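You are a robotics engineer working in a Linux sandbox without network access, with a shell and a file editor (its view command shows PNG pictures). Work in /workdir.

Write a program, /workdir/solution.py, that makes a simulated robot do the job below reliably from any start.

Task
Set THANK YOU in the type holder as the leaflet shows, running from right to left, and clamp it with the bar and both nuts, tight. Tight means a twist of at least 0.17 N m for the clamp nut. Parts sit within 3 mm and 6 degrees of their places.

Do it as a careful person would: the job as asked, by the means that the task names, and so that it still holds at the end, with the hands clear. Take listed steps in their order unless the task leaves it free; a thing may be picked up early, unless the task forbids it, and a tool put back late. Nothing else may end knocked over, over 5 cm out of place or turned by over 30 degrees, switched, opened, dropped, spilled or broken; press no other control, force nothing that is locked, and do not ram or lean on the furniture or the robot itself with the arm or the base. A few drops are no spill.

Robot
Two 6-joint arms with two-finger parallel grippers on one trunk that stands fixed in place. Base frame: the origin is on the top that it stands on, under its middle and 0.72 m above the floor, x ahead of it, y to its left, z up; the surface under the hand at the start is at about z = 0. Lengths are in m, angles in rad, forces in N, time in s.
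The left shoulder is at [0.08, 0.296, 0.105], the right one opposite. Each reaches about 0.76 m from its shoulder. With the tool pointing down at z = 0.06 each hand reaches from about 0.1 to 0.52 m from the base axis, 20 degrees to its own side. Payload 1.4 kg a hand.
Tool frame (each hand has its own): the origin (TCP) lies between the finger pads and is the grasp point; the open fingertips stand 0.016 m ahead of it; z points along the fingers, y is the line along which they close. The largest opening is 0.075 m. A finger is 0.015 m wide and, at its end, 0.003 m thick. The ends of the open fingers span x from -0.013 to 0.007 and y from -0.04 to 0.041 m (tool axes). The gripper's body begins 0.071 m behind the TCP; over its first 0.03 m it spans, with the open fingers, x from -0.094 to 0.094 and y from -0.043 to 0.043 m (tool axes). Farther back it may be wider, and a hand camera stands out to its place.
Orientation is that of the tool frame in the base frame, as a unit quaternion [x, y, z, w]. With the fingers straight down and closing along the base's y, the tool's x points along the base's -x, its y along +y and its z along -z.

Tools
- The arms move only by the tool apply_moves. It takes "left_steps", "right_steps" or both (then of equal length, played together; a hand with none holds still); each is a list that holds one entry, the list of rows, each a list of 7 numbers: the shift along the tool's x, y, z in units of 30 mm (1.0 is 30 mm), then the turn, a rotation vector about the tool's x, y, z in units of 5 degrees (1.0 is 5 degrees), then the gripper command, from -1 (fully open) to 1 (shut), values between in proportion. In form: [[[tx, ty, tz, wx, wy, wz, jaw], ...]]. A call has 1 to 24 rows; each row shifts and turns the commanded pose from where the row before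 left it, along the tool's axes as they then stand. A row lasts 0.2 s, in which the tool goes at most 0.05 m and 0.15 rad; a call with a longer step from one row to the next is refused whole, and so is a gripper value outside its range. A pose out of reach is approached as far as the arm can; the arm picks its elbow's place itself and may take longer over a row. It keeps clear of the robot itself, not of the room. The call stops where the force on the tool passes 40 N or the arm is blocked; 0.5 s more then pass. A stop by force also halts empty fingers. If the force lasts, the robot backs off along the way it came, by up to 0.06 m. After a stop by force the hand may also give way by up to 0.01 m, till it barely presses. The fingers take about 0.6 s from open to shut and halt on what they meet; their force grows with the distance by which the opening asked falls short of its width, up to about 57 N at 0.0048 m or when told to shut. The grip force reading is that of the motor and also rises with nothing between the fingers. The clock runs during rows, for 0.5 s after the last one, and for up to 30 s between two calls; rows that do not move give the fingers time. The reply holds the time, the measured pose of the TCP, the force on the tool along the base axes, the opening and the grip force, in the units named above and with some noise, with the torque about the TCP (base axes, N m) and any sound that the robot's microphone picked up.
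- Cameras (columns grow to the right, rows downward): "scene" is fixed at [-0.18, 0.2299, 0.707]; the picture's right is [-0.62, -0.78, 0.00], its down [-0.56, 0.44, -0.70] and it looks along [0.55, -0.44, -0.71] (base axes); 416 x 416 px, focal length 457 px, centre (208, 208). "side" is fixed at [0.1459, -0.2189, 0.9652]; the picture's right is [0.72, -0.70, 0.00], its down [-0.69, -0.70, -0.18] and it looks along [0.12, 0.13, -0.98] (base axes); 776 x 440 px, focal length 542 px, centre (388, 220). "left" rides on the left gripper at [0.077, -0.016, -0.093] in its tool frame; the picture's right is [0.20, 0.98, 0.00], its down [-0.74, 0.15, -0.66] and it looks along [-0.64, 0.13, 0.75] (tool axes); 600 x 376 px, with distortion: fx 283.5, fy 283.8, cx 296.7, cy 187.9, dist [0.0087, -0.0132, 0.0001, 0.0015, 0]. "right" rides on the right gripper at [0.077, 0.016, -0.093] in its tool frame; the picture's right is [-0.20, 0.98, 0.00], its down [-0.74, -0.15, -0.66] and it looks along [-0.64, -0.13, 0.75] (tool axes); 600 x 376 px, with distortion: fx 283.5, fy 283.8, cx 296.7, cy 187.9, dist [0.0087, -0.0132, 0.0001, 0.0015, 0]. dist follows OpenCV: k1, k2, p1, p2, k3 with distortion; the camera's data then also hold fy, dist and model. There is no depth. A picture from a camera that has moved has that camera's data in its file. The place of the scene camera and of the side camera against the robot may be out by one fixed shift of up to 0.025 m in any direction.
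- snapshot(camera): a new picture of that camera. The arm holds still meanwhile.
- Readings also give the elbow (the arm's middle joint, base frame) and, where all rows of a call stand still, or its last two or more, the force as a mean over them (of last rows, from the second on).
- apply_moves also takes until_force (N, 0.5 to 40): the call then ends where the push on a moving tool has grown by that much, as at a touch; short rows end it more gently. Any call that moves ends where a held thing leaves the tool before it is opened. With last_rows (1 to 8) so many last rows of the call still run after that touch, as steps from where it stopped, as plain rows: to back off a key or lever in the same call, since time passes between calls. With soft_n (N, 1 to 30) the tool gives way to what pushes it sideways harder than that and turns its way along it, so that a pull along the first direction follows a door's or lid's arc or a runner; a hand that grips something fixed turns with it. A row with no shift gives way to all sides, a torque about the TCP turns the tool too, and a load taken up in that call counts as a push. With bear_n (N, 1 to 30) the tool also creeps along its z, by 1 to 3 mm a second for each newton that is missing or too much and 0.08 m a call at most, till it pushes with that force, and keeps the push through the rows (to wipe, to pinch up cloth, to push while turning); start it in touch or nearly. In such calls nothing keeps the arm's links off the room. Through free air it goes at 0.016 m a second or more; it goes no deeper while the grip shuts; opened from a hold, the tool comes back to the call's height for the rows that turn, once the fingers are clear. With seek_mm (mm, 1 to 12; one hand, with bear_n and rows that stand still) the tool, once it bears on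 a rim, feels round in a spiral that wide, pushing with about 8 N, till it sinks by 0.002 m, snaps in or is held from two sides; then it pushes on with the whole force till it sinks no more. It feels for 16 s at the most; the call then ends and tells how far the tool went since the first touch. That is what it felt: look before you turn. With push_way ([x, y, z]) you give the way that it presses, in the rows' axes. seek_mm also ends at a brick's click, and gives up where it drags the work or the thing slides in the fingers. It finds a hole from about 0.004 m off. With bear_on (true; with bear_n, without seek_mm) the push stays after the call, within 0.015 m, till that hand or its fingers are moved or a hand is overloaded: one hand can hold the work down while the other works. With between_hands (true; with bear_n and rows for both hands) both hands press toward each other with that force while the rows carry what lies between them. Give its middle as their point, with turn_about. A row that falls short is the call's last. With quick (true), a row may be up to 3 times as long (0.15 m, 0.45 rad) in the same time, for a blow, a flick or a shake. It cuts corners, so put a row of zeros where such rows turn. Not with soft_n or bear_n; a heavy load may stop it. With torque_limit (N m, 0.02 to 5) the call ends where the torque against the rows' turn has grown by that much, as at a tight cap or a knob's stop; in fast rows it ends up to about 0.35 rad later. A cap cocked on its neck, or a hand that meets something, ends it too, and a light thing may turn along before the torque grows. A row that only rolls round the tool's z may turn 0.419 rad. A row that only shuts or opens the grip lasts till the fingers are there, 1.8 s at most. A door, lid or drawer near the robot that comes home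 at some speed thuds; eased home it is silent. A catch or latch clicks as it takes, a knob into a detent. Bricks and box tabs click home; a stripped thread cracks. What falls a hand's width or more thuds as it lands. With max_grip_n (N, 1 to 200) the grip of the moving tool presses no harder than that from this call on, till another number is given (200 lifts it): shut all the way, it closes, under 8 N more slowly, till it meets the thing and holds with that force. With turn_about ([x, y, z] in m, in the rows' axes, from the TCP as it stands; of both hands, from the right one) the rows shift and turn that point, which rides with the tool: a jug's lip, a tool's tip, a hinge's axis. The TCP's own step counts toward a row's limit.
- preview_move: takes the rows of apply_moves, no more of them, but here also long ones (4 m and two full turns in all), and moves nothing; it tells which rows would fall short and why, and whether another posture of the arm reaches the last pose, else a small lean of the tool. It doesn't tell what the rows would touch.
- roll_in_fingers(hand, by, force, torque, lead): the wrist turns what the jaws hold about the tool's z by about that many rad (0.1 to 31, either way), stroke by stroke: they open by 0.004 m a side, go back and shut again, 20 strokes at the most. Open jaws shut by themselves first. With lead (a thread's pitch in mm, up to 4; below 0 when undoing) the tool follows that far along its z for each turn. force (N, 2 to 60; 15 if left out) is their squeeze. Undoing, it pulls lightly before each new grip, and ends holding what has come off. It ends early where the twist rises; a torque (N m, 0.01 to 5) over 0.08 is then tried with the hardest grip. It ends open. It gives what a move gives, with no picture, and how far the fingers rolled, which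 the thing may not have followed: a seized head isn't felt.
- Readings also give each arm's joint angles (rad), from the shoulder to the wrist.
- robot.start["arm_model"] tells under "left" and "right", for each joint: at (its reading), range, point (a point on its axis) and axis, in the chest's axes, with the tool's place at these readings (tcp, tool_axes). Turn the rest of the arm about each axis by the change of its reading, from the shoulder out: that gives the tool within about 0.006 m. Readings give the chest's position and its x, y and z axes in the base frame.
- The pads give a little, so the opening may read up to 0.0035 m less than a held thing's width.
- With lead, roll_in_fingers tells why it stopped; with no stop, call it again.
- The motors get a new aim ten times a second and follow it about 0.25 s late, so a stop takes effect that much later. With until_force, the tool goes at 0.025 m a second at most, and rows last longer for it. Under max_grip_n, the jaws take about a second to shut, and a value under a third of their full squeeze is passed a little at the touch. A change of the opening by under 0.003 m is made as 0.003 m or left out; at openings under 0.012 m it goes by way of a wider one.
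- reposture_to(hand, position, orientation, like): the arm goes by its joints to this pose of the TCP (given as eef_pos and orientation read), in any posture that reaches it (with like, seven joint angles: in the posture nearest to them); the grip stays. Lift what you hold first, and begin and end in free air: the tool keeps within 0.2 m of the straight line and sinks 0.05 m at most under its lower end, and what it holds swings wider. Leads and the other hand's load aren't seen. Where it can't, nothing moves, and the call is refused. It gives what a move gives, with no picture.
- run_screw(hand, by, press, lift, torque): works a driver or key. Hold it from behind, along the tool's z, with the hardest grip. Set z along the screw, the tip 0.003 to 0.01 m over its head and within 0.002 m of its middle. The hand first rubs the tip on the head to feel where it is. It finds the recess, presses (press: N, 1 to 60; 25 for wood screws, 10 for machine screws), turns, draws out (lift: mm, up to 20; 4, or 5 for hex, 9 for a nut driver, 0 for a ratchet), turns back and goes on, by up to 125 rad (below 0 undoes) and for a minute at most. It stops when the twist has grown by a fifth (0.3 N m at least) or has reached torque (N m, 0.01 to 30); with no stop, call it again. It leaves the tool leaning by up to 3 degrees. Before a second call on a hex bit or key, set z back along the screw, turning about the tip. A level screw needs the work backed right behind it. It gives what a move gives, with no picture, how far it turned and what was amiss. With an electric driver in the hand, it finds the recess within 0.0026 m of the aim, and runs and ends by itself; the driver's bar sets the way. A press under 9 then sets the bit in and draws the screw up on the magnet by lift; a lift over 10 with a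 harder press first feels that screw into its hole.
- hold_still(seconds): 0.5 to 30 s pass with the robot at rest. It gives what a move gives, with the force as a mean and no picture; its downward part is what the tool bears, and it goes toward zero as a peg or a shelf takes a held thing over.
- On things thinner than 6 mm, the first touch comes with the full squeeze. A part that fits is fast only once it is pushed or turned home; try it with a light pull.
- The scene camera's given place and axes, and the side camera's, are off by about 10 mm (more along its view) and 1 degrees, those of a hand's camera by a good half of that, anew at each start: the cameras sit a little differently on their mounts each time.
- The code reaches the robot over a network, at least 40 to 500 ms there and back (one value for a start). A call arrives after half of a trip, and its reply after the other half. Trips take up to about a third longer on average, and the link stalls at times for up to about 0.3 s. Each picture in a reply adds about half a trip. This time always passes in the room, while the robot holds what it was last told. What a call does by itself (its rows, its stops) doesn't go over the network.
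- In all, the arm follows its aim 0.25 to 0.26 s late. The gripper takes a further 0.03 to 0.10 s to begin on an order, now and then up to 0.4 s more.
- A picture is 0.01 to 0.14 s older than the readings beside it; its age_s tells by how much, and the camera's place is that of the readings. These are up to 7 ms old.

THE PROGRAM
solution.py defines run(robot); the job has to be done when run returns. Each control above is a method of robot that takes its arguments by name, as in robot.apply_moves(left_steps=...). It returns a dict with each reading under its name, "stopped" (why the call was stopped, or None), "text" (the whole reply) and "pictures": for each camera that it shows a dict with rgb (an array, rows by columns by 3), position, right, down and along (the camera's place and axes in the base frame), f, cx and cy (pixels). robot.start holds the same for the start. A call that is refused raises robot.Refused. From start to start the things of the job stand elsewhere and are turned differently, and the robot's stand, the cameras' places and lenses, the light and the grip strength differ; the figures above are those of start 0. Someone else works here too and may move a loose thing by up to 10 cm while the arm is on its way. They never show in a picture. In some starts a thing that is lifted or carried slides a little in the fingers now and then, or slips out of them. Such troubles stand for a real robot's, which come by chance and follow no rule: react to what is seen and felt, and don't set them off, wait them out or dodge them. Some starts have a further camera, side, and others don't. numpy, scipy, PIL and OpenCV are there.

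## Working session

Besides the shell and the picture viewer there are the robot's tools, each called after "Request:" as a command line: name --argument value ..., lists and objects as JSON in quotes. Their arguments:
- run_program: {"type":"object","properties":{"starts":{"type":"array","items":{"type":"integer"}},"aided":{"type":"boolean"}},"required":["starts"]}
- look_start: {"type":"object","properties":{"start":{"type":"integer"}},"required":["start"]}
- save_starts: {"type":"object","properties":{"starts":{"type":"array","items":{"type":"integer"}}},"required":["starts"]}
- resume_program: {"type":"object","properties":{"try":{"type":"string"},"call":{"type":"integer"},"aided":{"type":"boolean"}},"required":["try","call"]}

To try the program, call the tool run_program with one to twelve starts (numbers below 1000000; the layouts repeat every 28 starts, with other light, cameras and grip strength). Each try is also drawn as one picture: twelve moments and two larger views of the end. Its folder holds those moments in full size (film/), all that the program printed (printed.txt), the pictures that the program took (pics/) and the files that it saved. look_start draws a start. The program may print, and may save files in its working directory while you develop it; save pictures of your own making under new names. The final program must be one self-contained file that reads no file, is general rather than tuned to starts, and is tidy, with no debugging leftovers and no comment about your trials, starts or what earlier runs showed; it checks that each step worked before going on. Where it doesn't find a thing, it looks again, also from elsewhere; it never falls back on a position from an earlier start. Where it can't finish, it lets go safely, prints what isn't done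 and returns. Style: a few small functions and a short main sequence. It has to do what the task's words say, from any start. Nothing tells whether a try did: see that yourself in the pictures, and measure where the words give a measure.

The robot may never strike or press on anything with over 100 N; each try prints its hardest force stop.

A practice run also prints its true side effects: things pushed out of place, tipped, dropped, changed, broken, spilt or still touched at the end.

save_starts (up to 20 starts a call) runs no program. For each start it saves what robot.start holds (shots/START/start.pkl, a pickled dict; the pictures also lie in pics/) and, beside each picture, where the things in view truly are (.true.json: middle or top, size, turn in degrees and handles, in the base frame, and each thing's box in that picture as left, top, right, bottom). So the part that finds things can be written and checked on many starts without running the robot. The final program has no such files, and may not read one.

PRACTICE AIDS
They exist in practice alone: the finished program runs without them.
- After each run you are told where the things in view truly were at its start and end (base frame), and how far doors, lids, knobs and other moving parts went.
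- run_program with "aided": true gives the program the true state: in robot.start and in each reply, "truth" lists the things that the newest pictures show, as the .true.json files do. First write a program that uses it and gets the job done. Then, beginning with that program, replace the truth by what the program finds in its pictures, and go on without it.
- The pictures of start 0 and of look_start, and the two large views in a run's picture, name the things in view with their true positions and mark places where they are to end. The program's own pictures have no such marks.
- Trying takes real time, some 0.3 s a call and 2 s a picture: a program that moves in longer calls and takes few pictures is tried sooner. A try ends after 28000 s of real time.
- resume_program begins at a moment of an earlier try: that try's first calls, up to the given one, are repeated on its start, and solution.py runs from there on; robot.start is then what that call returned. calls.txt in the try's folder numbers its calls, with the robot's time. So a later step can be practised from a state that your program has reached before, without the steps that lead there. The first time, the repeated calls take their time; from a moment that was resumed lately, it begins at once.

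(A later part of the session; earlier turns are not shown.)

Request:
run_program --starts '[61,64,47,54]'

```text
start 61: the program ran to its end; ended at 1834 s after 870 calls; force stops 0; side effects: none; picture: runs/033_start61/film.png
truly, at the start (base frame, m): type holder middle [0.311, -0.113, 0.025], turned -45.0 degrees; blank spacer middle [0.116, -0.121, 0.01], turned 152.0 degrees; letter t type middle [0.555, -0.271, 0.007], turned 135.0 degrees; letter h type middle [0.203, 0.019, 0.02], turned -45.0 degrees; letter a type middle [0.383, -0.269, 0.02], turned -44.0 degrees; letter n type middle [0.515, -0.149, 0.02], turned 127.0 degrees; letter k type middle [0.168, 0.055, 0.02], turned -45.0 degrees; blank spacer middle [0.244, 0.237, 0.01], turned 114.0 degrees; letter y type middle [0.414, -0.287, 0.02], turned 177.0 degrees; letter o type middle [0.185, -0.029, 0.02], turned 54.0 degrees; letter u type middle [0.267, 0.054, 0.02], turned -3.0 degrees; blank spacer middle [0.498, -0.268, 0.018], turned 12.0 degrees; clamp bar middle [0.417, -0.026, 0.023], turned -22.0 degrees; clamp nut middle [0.327, 0.134, 0.004], turned -108.0 degrees; clamp nut middle [0.53, -0.097, 0.012], turned 92.0 degrees; foil type project board middle [0.343, -0.081, 0.009], turned -45.0 degrees
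truly, at the end (base frame, m): type holder middle [0.311, -0.114, 0.025], turned -45.0 degrees; blank spacer middle [0.116, -0.121, 0.01], turned 152.0 degrees; letter t type middle [0.35, -0.156, 0.032], turned -45.0 degrees; letter h type middle [0.34, -0.146, 0.032], turned -45.0 degrees; letter a type middle [0.329, -0.136, 0.032], turned -45.0 degrees; letter n type middle [0.319, -0.125, 0.032], turned -45.0 degrees; letter k type middle [0.308, -0.114, 0.032], turned -45.0 degrees; blank spacer middle [0.3, -0.106, 0.03], turned -45.0 degrees; letter y type middle [0.291, -0.097, 0.032], turned -45.0 degrees; letter o type middle [0.185, -0.029, 0.02], turned 54.0 degrees; letter u type middle [0.267, 0.054, 0.02], turned -3.0 degrees; blank spacer middle [0.358, -0.165, 0.03], turned -45.0 degrees; clamp bar middle [0.417, -0.028, 0.02], turned -21.0 degrees; clamp nut middle [0.327, 0.134, 0.004], turned -108.0 degrees; clamp nut middle [0.53, -0.097, 0.012], turned 92.0 degrees; foil type project board middle [0.343, -0.082, 0.009], turned -45.0 degrees
real 2478 cpu 180 | [870] DONE

start 64: the program ran to its end; ended at 1438 s after 720 calls; force stops 0; side effects: none; picture: runs/033_start64/film.png
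truly, at the start (base frame, m): type holder middle [0.311, -0.113, 0.025], turned -45.0 degrees; blank spacer middle [0.101, -0.129, 0.01], turned -128.0 degrees; letter t type middle [0.506, -0.257, 0.02], turned 37.0 degrees; letter h type middle [0.203, 0.019, 0.02], turned -45.0 degrees; letter a type middle [0.39, -0.287, 0.02], turned -30.0 degrees; letter n type middle [0.491, -0.192, 0.02], turned 166.0 degrees; letter k type middle [0.168, 0.055, 0.02], turned -45.0 degrees; blank spacer middle [0.278, 0.205, 0.01], turned 7.0 degrees; letter y type middle [0.437, -0.299, 0.02], turned -45.0 degrees; letter o type middle [0.18, -0.026, 0.02], turned -18.0 degrees; letter u type middle [0.271, 0.047, 0.02], turned 64.0 degrees; blank spacer middle [0.478, -0.325, 0.018], turned -173.0 degrees; clamp bar middle [0.439, 0.002, 0.014], turned -52.0 degrees; clamp nut middle [0.279, 0.112, 0.012], turned -45.0 degrees; clamp nut middle [0.535, -0.174, 0.012], turned 77.0 degrees; foil type project board middle [0.343, -0.081, 0.009], turned -45.0 degrees
truly, at the end (base frame, m): type holder middle [0.311, -0.114, 0.025], turned -45.0 degrees; blank spacer middle [0.299, -0.106, 0.03], turned -45.0 degrees; letter t type middle [0.35, -0.157, 0.032], turned -45.0 degrees; letter h type middle [0.34, -0.146, 0.032], turned -45.0 degrees; letter a type middle [0.329, -0.136, 0.032], turned -45.0 degrees; letter n type middle [0.318, -0.125, 0.032], turned -45.0 degrees; letter k type middle [0.308, -0.115, 0.032], turned -45.0 degrees; blank spacer middle [0.278, 0.205, 0.01], turned 7.0 degrees; letter y type middle [0.291, -0.098, 0.032], turned -44.0 degrees; letter o type middle [0.179, -0.026, 0.02], turned -18.0 degrees; letter u type middle [0.271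, 0.047, 0.02], turned 64.0 degrees; blank spacer middle [0.358, -0.165, 0.03], turned -45.0 degrees; clamp bar middle [0.44, 0.003, 0.013], turned -52.0 degrees; clamp nut middle [0.279, 0.112, 0.012], turned -45.0 degrees; clamp nut middle [0.534, -0.174, 0.012], turned 77.0 degrees; foil type project board middle [0.343, -0.082, 0.009], turned -45.0 degrees
real 1990 cpu 121 | [720] DONE

start 47: the program ran to its end; ended at 1340 s after 781 calls; force stops 0; side effects: none; picture: runs/033_start47/film.png
truly, at the start (base frame, m): type holder middle [0.311, -0.113, 0.025], turned -45.0 degrees; blank spacer middle [0.084, -0.112, 0.01], turned 124.0 degrees; letter t type middle [0.513, -0.232, 0.02], turned -126.0 degrees; letter h type middle [0.206, -0.006, 0.02], turned -108.0 degrees; letter a type middle [0.401, -0.263, 0.02], turned -45.0 degrees; letter n type middle [0.434, -0.13, 0.02], turned -94.0 degrees; letter k type middle [0.168, 0.055, 0.02], turned -45.0 degrees; blank spacer middle [0.21, 0.097, 0.018], turned -45.0 degrees; letter y type middle [0.437, -0.299, 0.02], turned -45.0 degrees; letter o type middle [0.161, -0.061, 0.02], turned -112.0 degrees; letter u type middle [0.268, 0.057, 0.02], turned -90.0 degrees; blank spacer middle [0.605, -0.174, 0.018], turned 60.0 degrees; clamp bar middle [0.454, -0.033, 0.018], turned -28.0 degrees; clamp nut middle [0.291, 0.093, 0.012], turned -26.0 degrees; clamp nut middle [0.517, -0.118, 0.012], turned -155.0 degrees; foil type project board middle [0.343, -0.081, 0.009], turned -45.0 degrees
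truly, at the end (base frame, m): type holder middle [0.311, -0.114, 0.025], turned -45.0 degrees; blank spacer middle [0.299, -0.106, 0.03], turned -45.0 degrees; letter t type middle [0.349, -0.156, 0.032], turned -45.0 degrees; letter h type middle [0.34, -0.146, 0.032], turned -45.0 degrees; letter a type middle [0.329, -0.136, 0.032], turned -45.0 degrees; letter n type middle [0.318, -0.125, 0.032], turned -45.0 degrees; letter k type middle [0.308, -0.114, 0.032], turned -45.0 degrees; blank spacer middle [0.21, 0.097, 0.018], turned -45.0 degrees; letter y type middle [0.291, -0.097, 0.032], turned -44.0 degrees; letter o type middle [0.161, -0.061, 0.02], turned -112.0 degrees; letter u type middle [0.268, 0.057, 0.02], turned -90.0 degrees; blank spacer middle [0.358, -0.164, 0.03], turned -45.0 degrees; clamp bar middle [0.455, -0.033, 0.017], turned -27.0 degrees; clamp nut middle [0.291, 0.093, 0.012], turned -26.0 degrees; clamp nut middle [0.517, -0.118, 0.012], turned -155.0 degrees; foil type project board middle [0.343, -0.082, 0.009], turned -45.0 degrees
real 1848 cpu 147 | [781] DONE

start 54: the program ran to its end; ended at 1330 s after 811 calls; force stops 0; side effects: none; picture: runs/033_start54/film.png
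truly, at the start (base frame, m): type holder middle [0.311, -0.113, 0.025], turned -45.0 degrees; blank spacer middle [0.088, -0.081, 0.01], turned -6.0 degrees; letter t type middle [0.504, -0.318, 0.016], turned 34.0 degrees; letter h type middle [0.206, -0.005, 0.02], turned -137.0 degrees; letter a type middle [0.425, -0.26, 0.02], turned 45.0 degrees; letter n type middle [0.455, -0.157, 0.02], turned -162.0 degrees; letter k type middle [0.168, 0.055, 0.02], turned -45.0 degrees; blank spacer middle [0.28, 0.192, 0.01], turned 23.0 degrees; letter y type middle [0.443, -0.321, 0.02], turned 138.0 degrees; letter o type middle [0.161, -0.023, 0.02], turned -45.0 degrees; letter u type middle [0.266, 0.057, 0.02], turned -120.0 degrees; blank spacer middle [0.582, -0.169, 0.018], turned 7.0 degrees; clamp bar middle [0.447, 0.001, 0.011], turned -45.0 degrees; clamp nut middle [0.29, 0.092, 0.012], turned -163.0 degrees; clamp nut middle [0.476, -0.114, 0.012], turned -45.0 degrees; foil type project board middle [0.343, -0.081, 0.009], turned -45.0 degrees
truly, at the end (base frame, m): type holder middle [0.311, -0.114, 0.025], turned -45.0 degrees; blank spacer middle [0.088, -0.081, 0.01], turned -6.0 degrees; letter t type middle [0.35, -0.156, 0.032], turned -45.0 degrees; letter h type middle [0.34, -0.147, 0.032], turned -45.0 degrees; letter a type middle [0.329, -0.136, 0.032], turned -45.0 degrees; letter n type middle [0.318, -0.125, 0.032], turned -45.0 degrees; letter k type middle [0.308, -0.115, 0.032], turned -45.0 degrees; blank spacer middle [0.358, -0.165, 0.03], turned -45.0 degrees; letter y type middle [0.291, -0.098, 0.032], turned -45.0 degrees; letter o type middle [0.161, -0.023, 0.02], turned -45.0 degrees; letter u type middle [0.266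, 0.057, 0.02], turned -120.0 degrees; blank spacer middle [0.299, -0.106, 0.03], turned -45.0 degrees; clamp bar middle [0.448, 0.001, 0.011], turned -45.0 degrees; clamp nut middle [0.29, 0.091, 0.012], turned -162.0 degrees; clamp nut middle [0.476, -0.114, 0.012], turned -45.0 degrees; foil type project board middle [0.343, -0.082, 0.009], turned -45.0 degrees
real 1868 cpu 137 | [811] DONE
```

```bash
cd /workdir; grep RESULT runs/033*/out.txt | cut -c1-220; grep MOVED runs/033*/out.txt | cut -c1-200; cat dev/exp5.py
```

```text
runs/033_start47/out.txt:[101] RESULT D 0 0 29.4
runs/033_start47/out.txt:[108] RESULT C 1 0 22.1
runs/033_start47/out.txt:[118] RESULT F 1 0 21.2
runs/033_start47/out.txt:[125] RESULT E 1 0 22.2
runs/033_start47/out.txt:[135] RESULT A 1 0 22.2
runs/033_start47/out.txt:[144] RESULT B 0 0 29.1
runs/033_start47/out.txt:[155] RESULT D 1 0 22.3
runs/033_start47/out.txt:[200] RESULT E 1 1 21.2
runs/033_start47/out.txt:[208] RESULT A 0 1 29.8
runs/033_start47/out.txt:[220] RESULT C 1 1 22.4
runs/033_start47/out.txt:[231] RESULT B 0 1 28.9
runs/033_start47/out.txt:[237] RESULT F 1 1 20.0
runs/033_start47/out.txt:[248] RESULT D 1 1 20.4
runs/033_start47/out.txt:[290] RESULT D 1 2 22.0
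runs/033_start47/out.txt:[298] RESULT F 1 2 21.0
runs/033_start47/out.txt:[307] RESULT C 1 2 21.7
runs/033_start47/out.txt:[315] RESULT E 1 2 21.0
runs/033_start47/out.txt:[323] RESULT A 1 2 21.9
runs/033_start47/out.txt:[333] RESULT B 1 2 22.6
runs/033_start47/out.txt:[371] RESULT C 1 3 22.5
runs/033_start47/out.txt:[381] RESULT F 0 3 31.3
runs/033_start47/out.txt:[389] RESULT E 1 3 22.5
runs/033_start47/out.txt:[396] RESULT B 1 3 23.2
runs/033_start47/out.txt:[407] RESULT D 1 3 22.5
runs/033_start47/out.txt:[414] RESULT A 1 3 22.5
runs/033_start47/out.txt:[453] RESULT B 1 4 23.4
runs/033_start47/out.txt:[463] RESULT C 1 4 22.1
runs/033_start47/out.txt:[472] RESULT A 0 4 29.2
runs/033_start47/out.txt:[482] RESULT F 1 4 20.4
runs/033_start47/out.txt:[489] RESULT E 1 4 22.6
runs/033_start47/out.txt:[498] RESULT D 1 4 22.5
runs/033_start47/out.txt:[536] RESULT B 1 5 22.3
runs/033_start47/out.txt:[544] RESULT E 1 5 20.7
runs/033_start47/out.txt:[551] RESULT C 1 5 19.9
runs/033_start47/out.txt:[561] RESULT D 1 5 19.9
runs/033_start47/out.txt:[567] RESULT F 1 5 20.4
runs/033_start47/out.txt:[576] RESULT A 1 5 20.3
runs/033_start47/out.txt:[648] RESULT C 1 6 21.0
runs/033_start47/out.txt:[659] RESULT D 1 6 21.0
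runs/033_start47/out.txt:[669] RESULT A 1 6 23.3
runs/033_start47/out.txt:[679] RESULT F 1 6 20.8
runs/033_start47/out.txt:[687] RESULT E 1 6 20.4
runs/033_start47/out.txt:[694] RESULT B 1 6 21.9
runs/033_start47/out.txt:[730] RESULT F 0 7 29.8
runs/033_start47/out.txt:[741] RESULT C 1 7 21.4
runs/033_start47/out.txt:[748] RESULT A 1 7 21.1
runs/033_start47/out.txt:[755] RESULT E 1 7 21.6
runs/033_start47/out.txt:[765] RESULT B 1 7 22.8
runs/033_start47/out.txt:[775] RESULT D 1 7 20.7
runs/033_start54/out.txt:[104] RESULT D 0 0 29.6
runs/033_start54/out.txt:[112] RESULT C 1 0 21.9
runs/033_start54/out.txt:[121] RESULT F 1 0 22.3
runs/033_start54/out.txt:[131] RESULT E 1 0 21.0
runs/033_start54/out.txt:[138] RESULT A 0 0 28.4
runs/033_start54/out.txt:[149] RESULT B 1 0 24.1
runs/033_start54/out.txt:[188] RESULT E 1 1 21.6
runs/033_start54/out.txt:[196] RESULT A 1 1 22.0
runs/033_start54/out.txt:[206] RESULT C 1 1 20.7
runs/033_start54/out.txt:[217] RESULT B 1 1 23.4
runs/033_start54/out.txt:[226] RESULT F 1 1 21.0
runs/033_start54/out.txt:[237] RESULT D 1 1 21.0
runs/033_start54/out.txt:[281] RESULT D 1 2 20.8
runs/033_start54/out.txt:[288] RESULT F 1 2 21.0
runs/033_start54/out.txt:[295] RESULT C 1 2 20.3
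runs/033_start54/out.txt:[303] RESULT E 1 2 20.6
runs/033_start54/out.txt:[314] RESULT A 1 2 22.0
runs/033_start54/out.txt:[324] RESULT B 1 2 21.1
runs/033_start54/out.txt:[363] RESULT C 1 3 20.9
runs/033_start54/out.txt:[374] RESULT F 1 3 20.5
runs/033_start54/out.txt:[383] RESULT E 1 3 20.5
runs/033_start54/out.txt:[391] RESULT B 1 3 21.6
runs/033_start54/out.txt:[402] RESULT D 1 3 20.6
runs/033_start54/out.txt:[410] RESULT A 1 3 20.8
runs/033_start54/out.txt:[456] RESULT B 1 4 22.5
runs/033_start54/out.txt:[464] RESULT C 1 4 20.2
runs/033_start54/out.txt:[473] RESULT A 1 4 20.6
runs/033_start54/out.txt:[479] RESULT F 0 4 29.0
runs/033_start54/out.txt:[490] RESULT E 1 4 21.6
runs/033_start54/out.txt:[501] RESULT D 1 4 19.8
runs/033_start54/out.txt:[542] RESULT B 1 5 22.3
runs/033_start54/out.txt:[551] RESULT E 1 5 20.5
runs/033_start54/out.txt:[560] RESULT C 1 5 21.5
runs/033_start54/out.txt:[568] RESULT D 1 5 20.7
runs/033_start54/out.txt:[574] RESULT F 1 5 21.6
runs/033_start54/out.txt:[585] RESULT A 1 5 20.8
runs/033_start54/out.txt:[663] RESULT C 0 6 28.6
runs/033_start54/out.txt:[674] RESULT D 1 6 20.9
runs/033_start54/out.txt:[683] RESULT A 0 6 28.2
runs/033_start54/out.txt:[696] RESULT F 1 6 20.7
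runs/033_start54/out.txt:[705] RESULT E 1 6 20.0
runs/033_start54/out.txt:[716] RESULT B 0 6 28.0
runs/033_start54/out.txt:[725] RESULT D 1 6 21.8
runs/033_start54/out.txt:[762] RESULT F 0 7 29.3
runs/033_start54/out.txt:[769] RESULT C 1 7 21.4
runs/033_start54/out.txt:[777] RESULT A 1 7 21.7
runs/033_start54/out.txt:[789] RESULT E 1 7 20.6
runs/033_start54/out.txt:[798] RESULT B 0 7 29.3
runs/033_start54/out.txt:[805] RESULT D 1 7 20.8
runs/033_start61/out.txt:[104] RESULT D 1 0 21.1
runs/033_start61/out.txt:[116] RESULT C 1 0 21.0
runs/033_start61/out.txt:[126] RESULT F 0 0 30.8
runs/033_start61/out.txt:[133] RESULT E 1 0 22.4
runs/033_start61/out.txt:[140] RESULT A 1 0 20.9
runs/033_start61/out.txt:[147] RESULT B 1 0 21.9
runs/033_start61/out.txt:[252] RESULT E 1 1 21.4
runs/033_start61/out.txt:[261] RESULT A 1 1 21.9
runs/033_start61/out.txt:[268] RESULT C 1 1 20.9
runs/033_start61/out.txt:[279] RESULT B 1 1 22.2
runs/033_start61/out.txt:[287] RESULT F 1 1 20.4
runs/033_start61/out.txt:[294] RESULT D 1 1 20.2
runs/033_start61/out.txt:[331] RESULT D 1 2 21.8
runs/033_start61/out.txt:[340] RESULT F 1 2 21.2
runs/033_start61/out.txt:[346] RESULT C 1 2 21.5
runs/033_start61/out.txt:[356] RESULT E 1 2 21.6
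runs/033_start61/out.txt:[367] RESULT A 1 2 23.0
runs/033_start61/out.txt:[377] RESULT B 1 2 22.6
runs/033_start61/out.txt:[415] RESULT C 1 3 21.1
runs/033_start61/out.txt:[426] RESULT F 0 3 29.4
runs/033_start61/out.txt:[438] RESULT E 1 3 20.9
runs/033_start61/out.txt:[447] RESULT B 1 3 21.7
runs/033_start61/out.txt:[454] RESULT D 1 3 20.5
runs/033_start61/out.txt:[465] RESULT A 1 3 23.1
runs/033_start61/out.txt:[546] RESULT B 1 4 22.1
runs/033_start61/out.txt:[552] RESULT C 1 4 20.8
runs/033_start61/out.txt:[560] RESULT A 1 4 21.6
runs/033_start61/out.txt:[567] RESULT F 1 4 21.4
runs/033_start61/out.txt:[574] RESULT E 1 4 21.0
runs/033_start61/out.txt:[581] RESULT D 1 4 20.7
runs/033_start61/out.txt:[624] RESULT B 1 5 20.6
runs/033_start61/out.txt:[633] RESULT E 1 5 21.7
runs/033_start61/out.txt:[639] RESULT C 1 5 21.3
runs/033_start61/out.txt:[646] RESULT D 1 5 21.2
runs/033_start61/out.txt:[652] RESULT F 0 5 30.3
runs/033_start61/out.txt:[660] RESULT A 1 5 21.8
runs/033_start61/out.txt:[742] RESULT C 1 6 21.2
runs/033_start61/out.txt:[751] RESULT D 1 6 20.4
runs/033_start61/out.txt:[760] RESULT A 1 6 20.4
runs/033_start61/out.txt:[766] RESULT F 0 6 29.6
runs/033_start61/out.txt:[773] RESULT E 1 6 20.7
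runs/033_start61/out.txt:[783] RESULT B 1 6 22.0
runs/033_start61/out.txt:[822] RESULT F 1 7 21.8
runs/033_start61/out.txt:[832] RESULT C 1 7 21.7
runs/033_start61/out.txt:[842] RESULT A 0 7 29.9
runs/033_start61/out.txt:[850] RESULT E 1 7 19.9
runs/033_start61/out.txt:[857] RESULT B 1 7 21.6
runs/033_start61/out.txt:[864] RESULT D 1 7 19.9
runs/033_start64/out.txt:[97] RESULT D 1 0 22.5
runs/033_start64/out.txt:[104] RESULT C 1 0 21.4
runs/033_start64/out.txt:[113] RESULT F 1 0 19.9
runs/033_start64/out.txt:[122] RESULT E 1 0 20.7
runs/033_start64/out.txt:[131] RESULT A 1 0 23.4
runs/033_start64/out.txt:[139] RESULT B 1 0 24.1
runs/033_start64/out.txt:[180] RESULT E 1 1 20.3
runs/033_start64/out.txt:[188] RESULT A 1 1 21.1
runs/033_start64/out.txt:[195] RESULT C 1 1 20.3
runs/033_start64/out.txt:[206] RESULT B 1 1 21.2
runs/033_start64/out.txt:[212] RESULT F 1 1 19.7
runs/033_start64/out.txt:[219] RESULT D 1 1 20.3
runs/033_start64/out.txt:[258] RESULT D 1 2 20.6
runs/033_start64/out.txt:[265] RESULT F 1 2 20.7
runs/033_start64/out.txt:[271] RESULT C 1 2 20.4
runs/033_start64/out.txt:[281] RESULT E 1 2 21.0
runs/033_start64/out.txt:[292] RESULT A 1 2 21.8
runs/033_start64/out.txt:[303] RESULT B 1 2 22.0
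runs/033_start64/out.txt:[340] RESULT C 1 3 21.4
runs/033_start64/out.txt:[349] RESULT F 0 3 29.3
runs/033_start64/out.txt:[361] RESULT E 1 3 20.4
runs/033_start64/out.txt:[369] RESULT B 1 3 22.9
runs/033_start64/out.txt:[380] RESULT D 1 3 20.6
runs/033_start64/out.txt:[387] RESULT A 1 3 21.5
runs/033_start64/out.txt:[431] RESULT B 1 4 21.9
runs/033_start64/out.txt:[441] RESULT C 1 4 20.9
runs/033_start64/out.txt:[449] RESULT A 1 4 21.6
runs/033_start64/out.txt:[455] RESULT F 0 4 30.5
runs/033_start64/out.txt:[465] RESULT E 1 4 20.8
runs/033_start64/out.txt:[472] RESULT D 1 4 20.4
runs/033_start64/out.txt:[515] RESULT B 1 5 23.7
runs/033_start64/out.txt:[523] RESULT E 1 5 20.5
runs/033_start64/out.txt:[530] RESULT C 1 5 20.8
runs/033_start64/out.txt:[540] RESULT D 1 5 20.0
runs/033_start64/out.txt:[546] RESULT F 1 5 20.2
runs/033_start64/out.txt:[555] RESULT A 1 5 22.7
runs/033_start64/out.txt:[591] RESULT C 1 6 22.2
runs/033_start64/out.txt:[599] RESULT D 1 6 21.5
runs/033_start64/out.txt:[608] RESULT A 0 6 29.0
runs/033_start64/out.txt:[617] RESULT F 0 6 29.2
runs/033_start64/out.txt:[625] RESULT E 1 6 21.5
runs/033_start64/out.txt:[632] RESULT B 1 6 23.9
runs/033_start64/out.txt:[670] RESULT F 1 7 20.7
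runs/033_start64/out.txt:[677] RESULT C 1 7 21.5
runs/033_start64/out.txt:[688] RESULT A 1 7 22.6
runs/033_start64/out.txt:[697] RESULT E 1 7 20.6
runs/033_start64/out.txt:[704] RESULT B 1 7 23.0
runs/033_start64/out.txt:[714] RESULT D 1 7 20.4
runs/033_start47/out.txt:[89] hold spacer [-2.76  0.53 -0.34 -0.37  0.65  1.41] -3 21 0.74 0.0167 MOVED
runs/033_start61/out.txt:[94] hold spacer [ 1.98  0.55 -1.35 -0.2   5.57  1.42] 5 11 0.57 0.017 MOVED
runs/033_start61/out.txt:[215] hold unread letter [ 1.54  0.84 -1.45  0.29  3.06  0.98] 6 13 0.62 0.0221 MOVED
runs/033_start64/out.txt:[87] hold spacer [-2.16 -0.06 -3.36  0.45 -2.48  0.27] -5 24 0.72 0.0167 MOVED
VARIANTS=dict(A=[(3,-3.5,12),(-2,-3.5,12),(-1.5,-4,0),(-.5,-8.5,0)],B=[(3,-4.5,14),(-4,-5,14),(-4.5,-5,0),(-3,-8.5,0)],C=[(3,-4,8),(-5,-6,8),(-3,-8.5,0)],
 D=[(3,-5,10),(-7,-6,10),(-7,-6,3),(-3,-9,0)],E=[(3,-4,12),(-7,-5,10),(-7,-6,-2),(-4,-9,-1)],F=[(3,-4,8),(-9,-7,5),(-5,-9,-1)])
def seat_type(bench, index):
    arm, x = bench.arm, ROW_X[index]
    goal = fetch(bench, ROW[index], frame([[0 * EX, 15 * DEG * EX]], [x, np.mean(SLOT_Y), SLOT_Z]))
    def pose(along_slot, off_wall, over_rim, tilt=0):
        foot = np.array([x, SLOT_Y[0], HOLDER_Z]) + MM * np.array([along_slot, off_wall, over_rim])
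        return frame(tilt * DEG * EX, foot) @ frame(place=.0115 * EY)
    def move(*steps):
        for step in steps:
            arm.follow(pose(*step) @ bench.grip)
            print(' step', step, gap(bench.carried, pose(*step)) * np.repeat([1000, 57.3], 3), arm.reading('ft_force'))
    side=-6
    carry_over(bench, pose(-6, 3, 3, 14)[None], .015)
    for k,name in enumerate(list(np.random.default_rng(index).permutation(list(VARIANTS)))+list('DEDEDE')):
        V=VARIANTS[name]
        if k==0:check_hold(bench)
        arm.reach(pose(-6, 3, 3, V[0][2]) @ bench.grip, CLOSELY)
        check_hold(bench)
        move(*[(side,*s) for s in V])
        ok=bench.carried[2, 3] < HOLDER_Z - .004
        print('RESULT',name,int(ok),index,round(bench.carried[2,3]*1000,1))
        if ok and k>=5:break
        move((side, 0, 8))
    move((3, 0, -8), (0, 0, -11))
    part = let_go(bench, goal)
    bench.sight(part, look(arm))
    bench.accept(part)
def run(robot):
    arm, views = prepare(robot);bench = Bench(arm);bench.survey(views)
    for i in range(8):
        checkpoint(bench,i);attempt(seat_type,bench,i)
    print('DONE')
```

```bash
cd /workdir; wc -l src/*; cat src/i_job.py
```

```text
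  161 src/a_geometry.py
  224 src/b_view.py
  274 src/c_arm.py
  159 src/d_motion.py
  330 src/e_parts.py
  150 src/f_grips.py
  133 src/g_bench.py
  181 src/h_hands.py
  193 src/i_job.py
 1805 total


# ---------------------------------------------------------------- the job

ROW = [SPACER, *map(LETTERS.get, 'THANK'), SPACER, *map(LETTERS.get, 'YOU'), SPACER]
ROW_X = SLOT_X[1] - np.cumsum([shape.width for shape in ROW]) + [shape.width / 2 for shape in ROW]
SEATED_Z = HOLDER_Z + .004
TWIST = .26


def seat_type(bench, index):
    """Tip a type into the slot foot first, square it on the wall, and push it up to its neighbour."""
    arm, x = bench.arm, ROW_X[index]
    goal = fetch(bench, ROW[index], frame([[0 * EX, 15 * DEG * EX]], [x, np.mean(SLOT_Y), SLOT_Z]))

    def pose(along_slot, off_wall, over_rim, tilt=0):
        foot = np.array([x, SLOT_Y[0], HOLDER_Z]) + MM * np.array([along_slot, off_wall, over_rim])
        return frame(tilt * DEG * EX, foot) @ frame(place=.0115 * EY)

    def move(*steps):
        for step in steps:
            arm.follow(pose(*step) @ bench.grip)
            print(' step', step, gap(arm.tool, pose(*step) @ bench.grip) * np.repeat([1000, 57.3], 3), arm.reading('ft_force'))  #DEV

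    side = 1 if index == len(ROW) - 1 else -6
    carry_over(bench, pose(-6, 3, 3, 14)[None], .015)
    for _ in range(6):
        check_hold(bench)
        arm.reach(pose(-6, 3, 3, 14) @ bench.grip, CLOSELY)
        check_hold(bench)
        move(*[(2, 3, 3, 14)] * (side > 0), (side, 3, -4.5, 14), (side, -2, -6, 14), (side, -1.5, -6), (side, -.5, -8.5))
        if bench.carried[2, 3] < HOLDER_Z - .004:
            break
        print('RETRY')  #DEV
        move((side, 0, 8))
    else:
        raise Trouble(f'the {ROW[index].name} does not go into the slot')
    move((3, 0, -8), (0, 0, -9.5))
    part = let_go(bench, goal)
    bench.sight(part, look(arm))
    if np.any(np.abs(gap(part.pose, shifted(goal, -MM * EX))) > [.003, .002, .002, .09, .09, .09]):
        raise Trouble(f'the {part.shape.name} does not sit in the slot')
    bench.accept(part)


def peck(bench, entry, leeway, depth):
    """Hover over the pose at which a hole meets its stud, then sink on the shoulder alone, which keeps the aim.

    Gives the pose that the held part gets to.
    """
    arm = bench.arm
    arm.follow(shifted(entry, .007 * EZ) @ bench.grip)
    check_hold(bench)
    tool = entry @ bench.grip
    posture = arm.postures(tool)
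    upward = np.eye(6)[1] / arm.slopes(posture)[1, 2]
    arm.reach(arm.tool_at(posture + .004 * upward), leeway, 6)
    arm.swing(arm.posture + (tool[2, 3] - depth - arm.tool[2, 3]) * upward, free=False, pace=.1)
    check_hold(bench)
    print('peck', gap(bench.carried, entry) * np.repeat([1000, 57.3], 3))  #DEV
    return bench.carried


def dithers(count):
    """Small shifts on a widening spiral, for tries after the first ones."""
    turns = np.maximum(0, np.arange(count) - 2)
    return .5 * MM * np.sqrt(turns)[:, None] * heading(2.4 * turns)


def lay_bar(bench):
    """Lower the bar over both studs."""
    goal = fetch(bench, BAR, frame(np.outer([0, np.pi], EZ), [0, STUD_Y, HOLDER_Z])[:, None])
    entry = shifted(goal, (STUD_Z - HOLDER_Z) * EZ)
    carry_over(bench, entry[None], .018)
    for shift in dithers(14):
        pose = peck(bench, shifted(entry, shift), MM * np.array([.8, .8, 2.5, 20, 10, 7]), .007)
        if carry(pose, np.outer(STUD_X, EX))[:, 2].max() < STUD_Z - .003:
            break
    else:
        raise Trouble('the bar does not go over the studs')
    bench.arm.follow(shifted(goal, -MM * EZ) @ bench.grip)
    let_go(bench, goal, 3 * MM)
    bar = bench.find(BAR)
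    if np.abs(carry(bar.pose, BAR.corners) - carry(goal, BAR.corners)).max() > 2.5 * MM:
        raise Trouble('the bar does not lie on the holder')
    bar.pose = goal
    bench.accept(bar)


def nut_height(arm, x):
    """How high the nut on a stud is."""
    seeds = frame(place=grid([x], [STUD_Y], np.arange(SEATED_Z, STUD_Z, MM)))
    nut = refine(NUT, seeds, [look(arm)], [], [.0003, .0003, .002, .01, .01, .1])[0]
    print('nut', nut.pose[:3, 3] * 1000, round(nut.support, 2))  #DEV
    if nut.support < .45:
        raise Trouble('the nut is not on its stud')
    return nut.pose[2, 3]


def ring(arm, x, height):
    """The postures, in clockwise order, in which the fingers hold a nut on a stud."""
    joints, room = arm.solve(shifted(down(np.arange(0, 360, 7.5) * DEG), [x, STUD_Y, height + .018]))
    joints = joints[room > .15]
    return joints[np.argsort(joints[:, 5])]


def wind_to(arm, postures, index):
    """Turn the open hand about a nut to one of its postures."""
    now = np.abs(postures[:, 5] - arm.joints[5]).argmin()
    arm.swing(*postures[np.linspace(now, index, abs(now - index) + 1).astype(int)])


def spin(arm, x, height):
    """Turn a nut through one stroke with a grip so light that it slips once the nut is seated."""
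    arm.reach(arm.tool_at(ring(arm, x, height)[0]), CLOSELY)
    arm.grip(0, 10)
    with contextlib.suppress(Trouble):
        arm.swing(*ring(arm, x, max(SEATED_Z, height - .6 * MM))[1:], free=False)
    arm.grip(2 * NUT_RADIUS + 2 * SLACK)


def tighten(arm, x):
    """Turn a seated nut with the full grip; gives the twist beyond what the same turn takes with open fingers."""
    postures = ring(arm, x, SEATED_Z)
    first = np.abs(postures[:, 5] + 20 * DEG).argmin()

    def twists(limits):
        for posture, limit in zip(postures[first + 1:], limits):
            arm.swing(posture, free=False, pace=.3)
            yield arm.reading('wrist_torque')[2]
            print(' twist', arm.reading('wrist_torque'), limit, arm.reading('ft_force'), [k for k in arm.reply if 'sound' in k])  #DEV
            if arm.reading('wrist_torque')[2] > limit:
                return

    wind_to(arm, postures, first)
    idle = np.array(list(twists([np.inf] * 7)))
    wind_to(arm, postures, first)
    look(arm)
    arm.reach(arm.tool_at(postures[first]), CLOSELY)
    arm.grip(0)
    twist = max(loaded - empty for loaded, empty in zip(twists(idle + TWIST), idle))
    arm.grip(2 * NUT_RADIUS + 2 * SLACK)
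    return twist


def put_nut(bench, x):
    """Set a nut on a stud."""
    goal = fetch(bench, NUT, frame(np.outer(np.arange(0, 360, 30) * DEG, EZ), [x, STUD_Y, STUD_Z])[:, None])
    carry_over(bench, goal[None], .015)
    for shift in dithers(10):
        if peck(bench, shifted(goal, shift), MM * np.array([.7, .7, 2.5, 25, 25, 100]), .005)[2, 3] < STUD_Z - MM:
            break
    else:
        raise Trouble('the nut does not go on its stud')
    bench.arm.grip(2 * NUT_RADIUS + 2 * SLACK)
    nut = bench.release(goal)
    nut_height(bench.arm, x)
    bench.accept(nut)


def clamp(bench, x):
    """Put a nut on a stud, unless one is there, run it down and tighten it."""
    arm = bench.arm
    nut = next((part for part in bench.placed if part.shape is NUT and apart(part.middle, [x, STUD_Y, 0]) < .01), None)
    if nut:
        arm.opening = 2 * NUT_RADIUS + 2 * SLACK
        approach(arm, arm.tool_at(ring(arm, x, STUD_Z)), HOVER)
    else:
        put_nut(bench, x)
    height = nut_height(arm, x)
    for _ in range(18):
        wind_to(arm, ring(arm, x, height + MM), 0)
        height = nut_height(arm, x)
        spin(arm, x, height)
        if height < SEATED_Z + .4 * MM and tighten(arm, x) > .8 * TWIST:
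            return rise(arm)
    raise Trouble('the nut does not get tight')


def run(robot):
    steps = [(f'the {shape.name} at place {index + 1} from the right', seat_type, index) for index, shape in enumerate(ROW)]
    steps += [('the bar', lay_bar), ('the right nut', clamp, STUD_X[0]), ('the left nut', clamp, STUD_X[1])]
    try:
        arm, views = prepare(robot)
        bench = Bench(arm)
        bench.survey(views)
        while steps:
            checkpoint(bench, 14 - len(steps))  #DEV
            attempt(steps[0][1], bench, *steps[0][2:])
            steps.pop(0)
        print('THANK YOU is set and clamped.')
    except Failure as failure:
        print(f'Stopped, as {failure}. Not done: {", ".join(step[0] for step in steps)}.')
```

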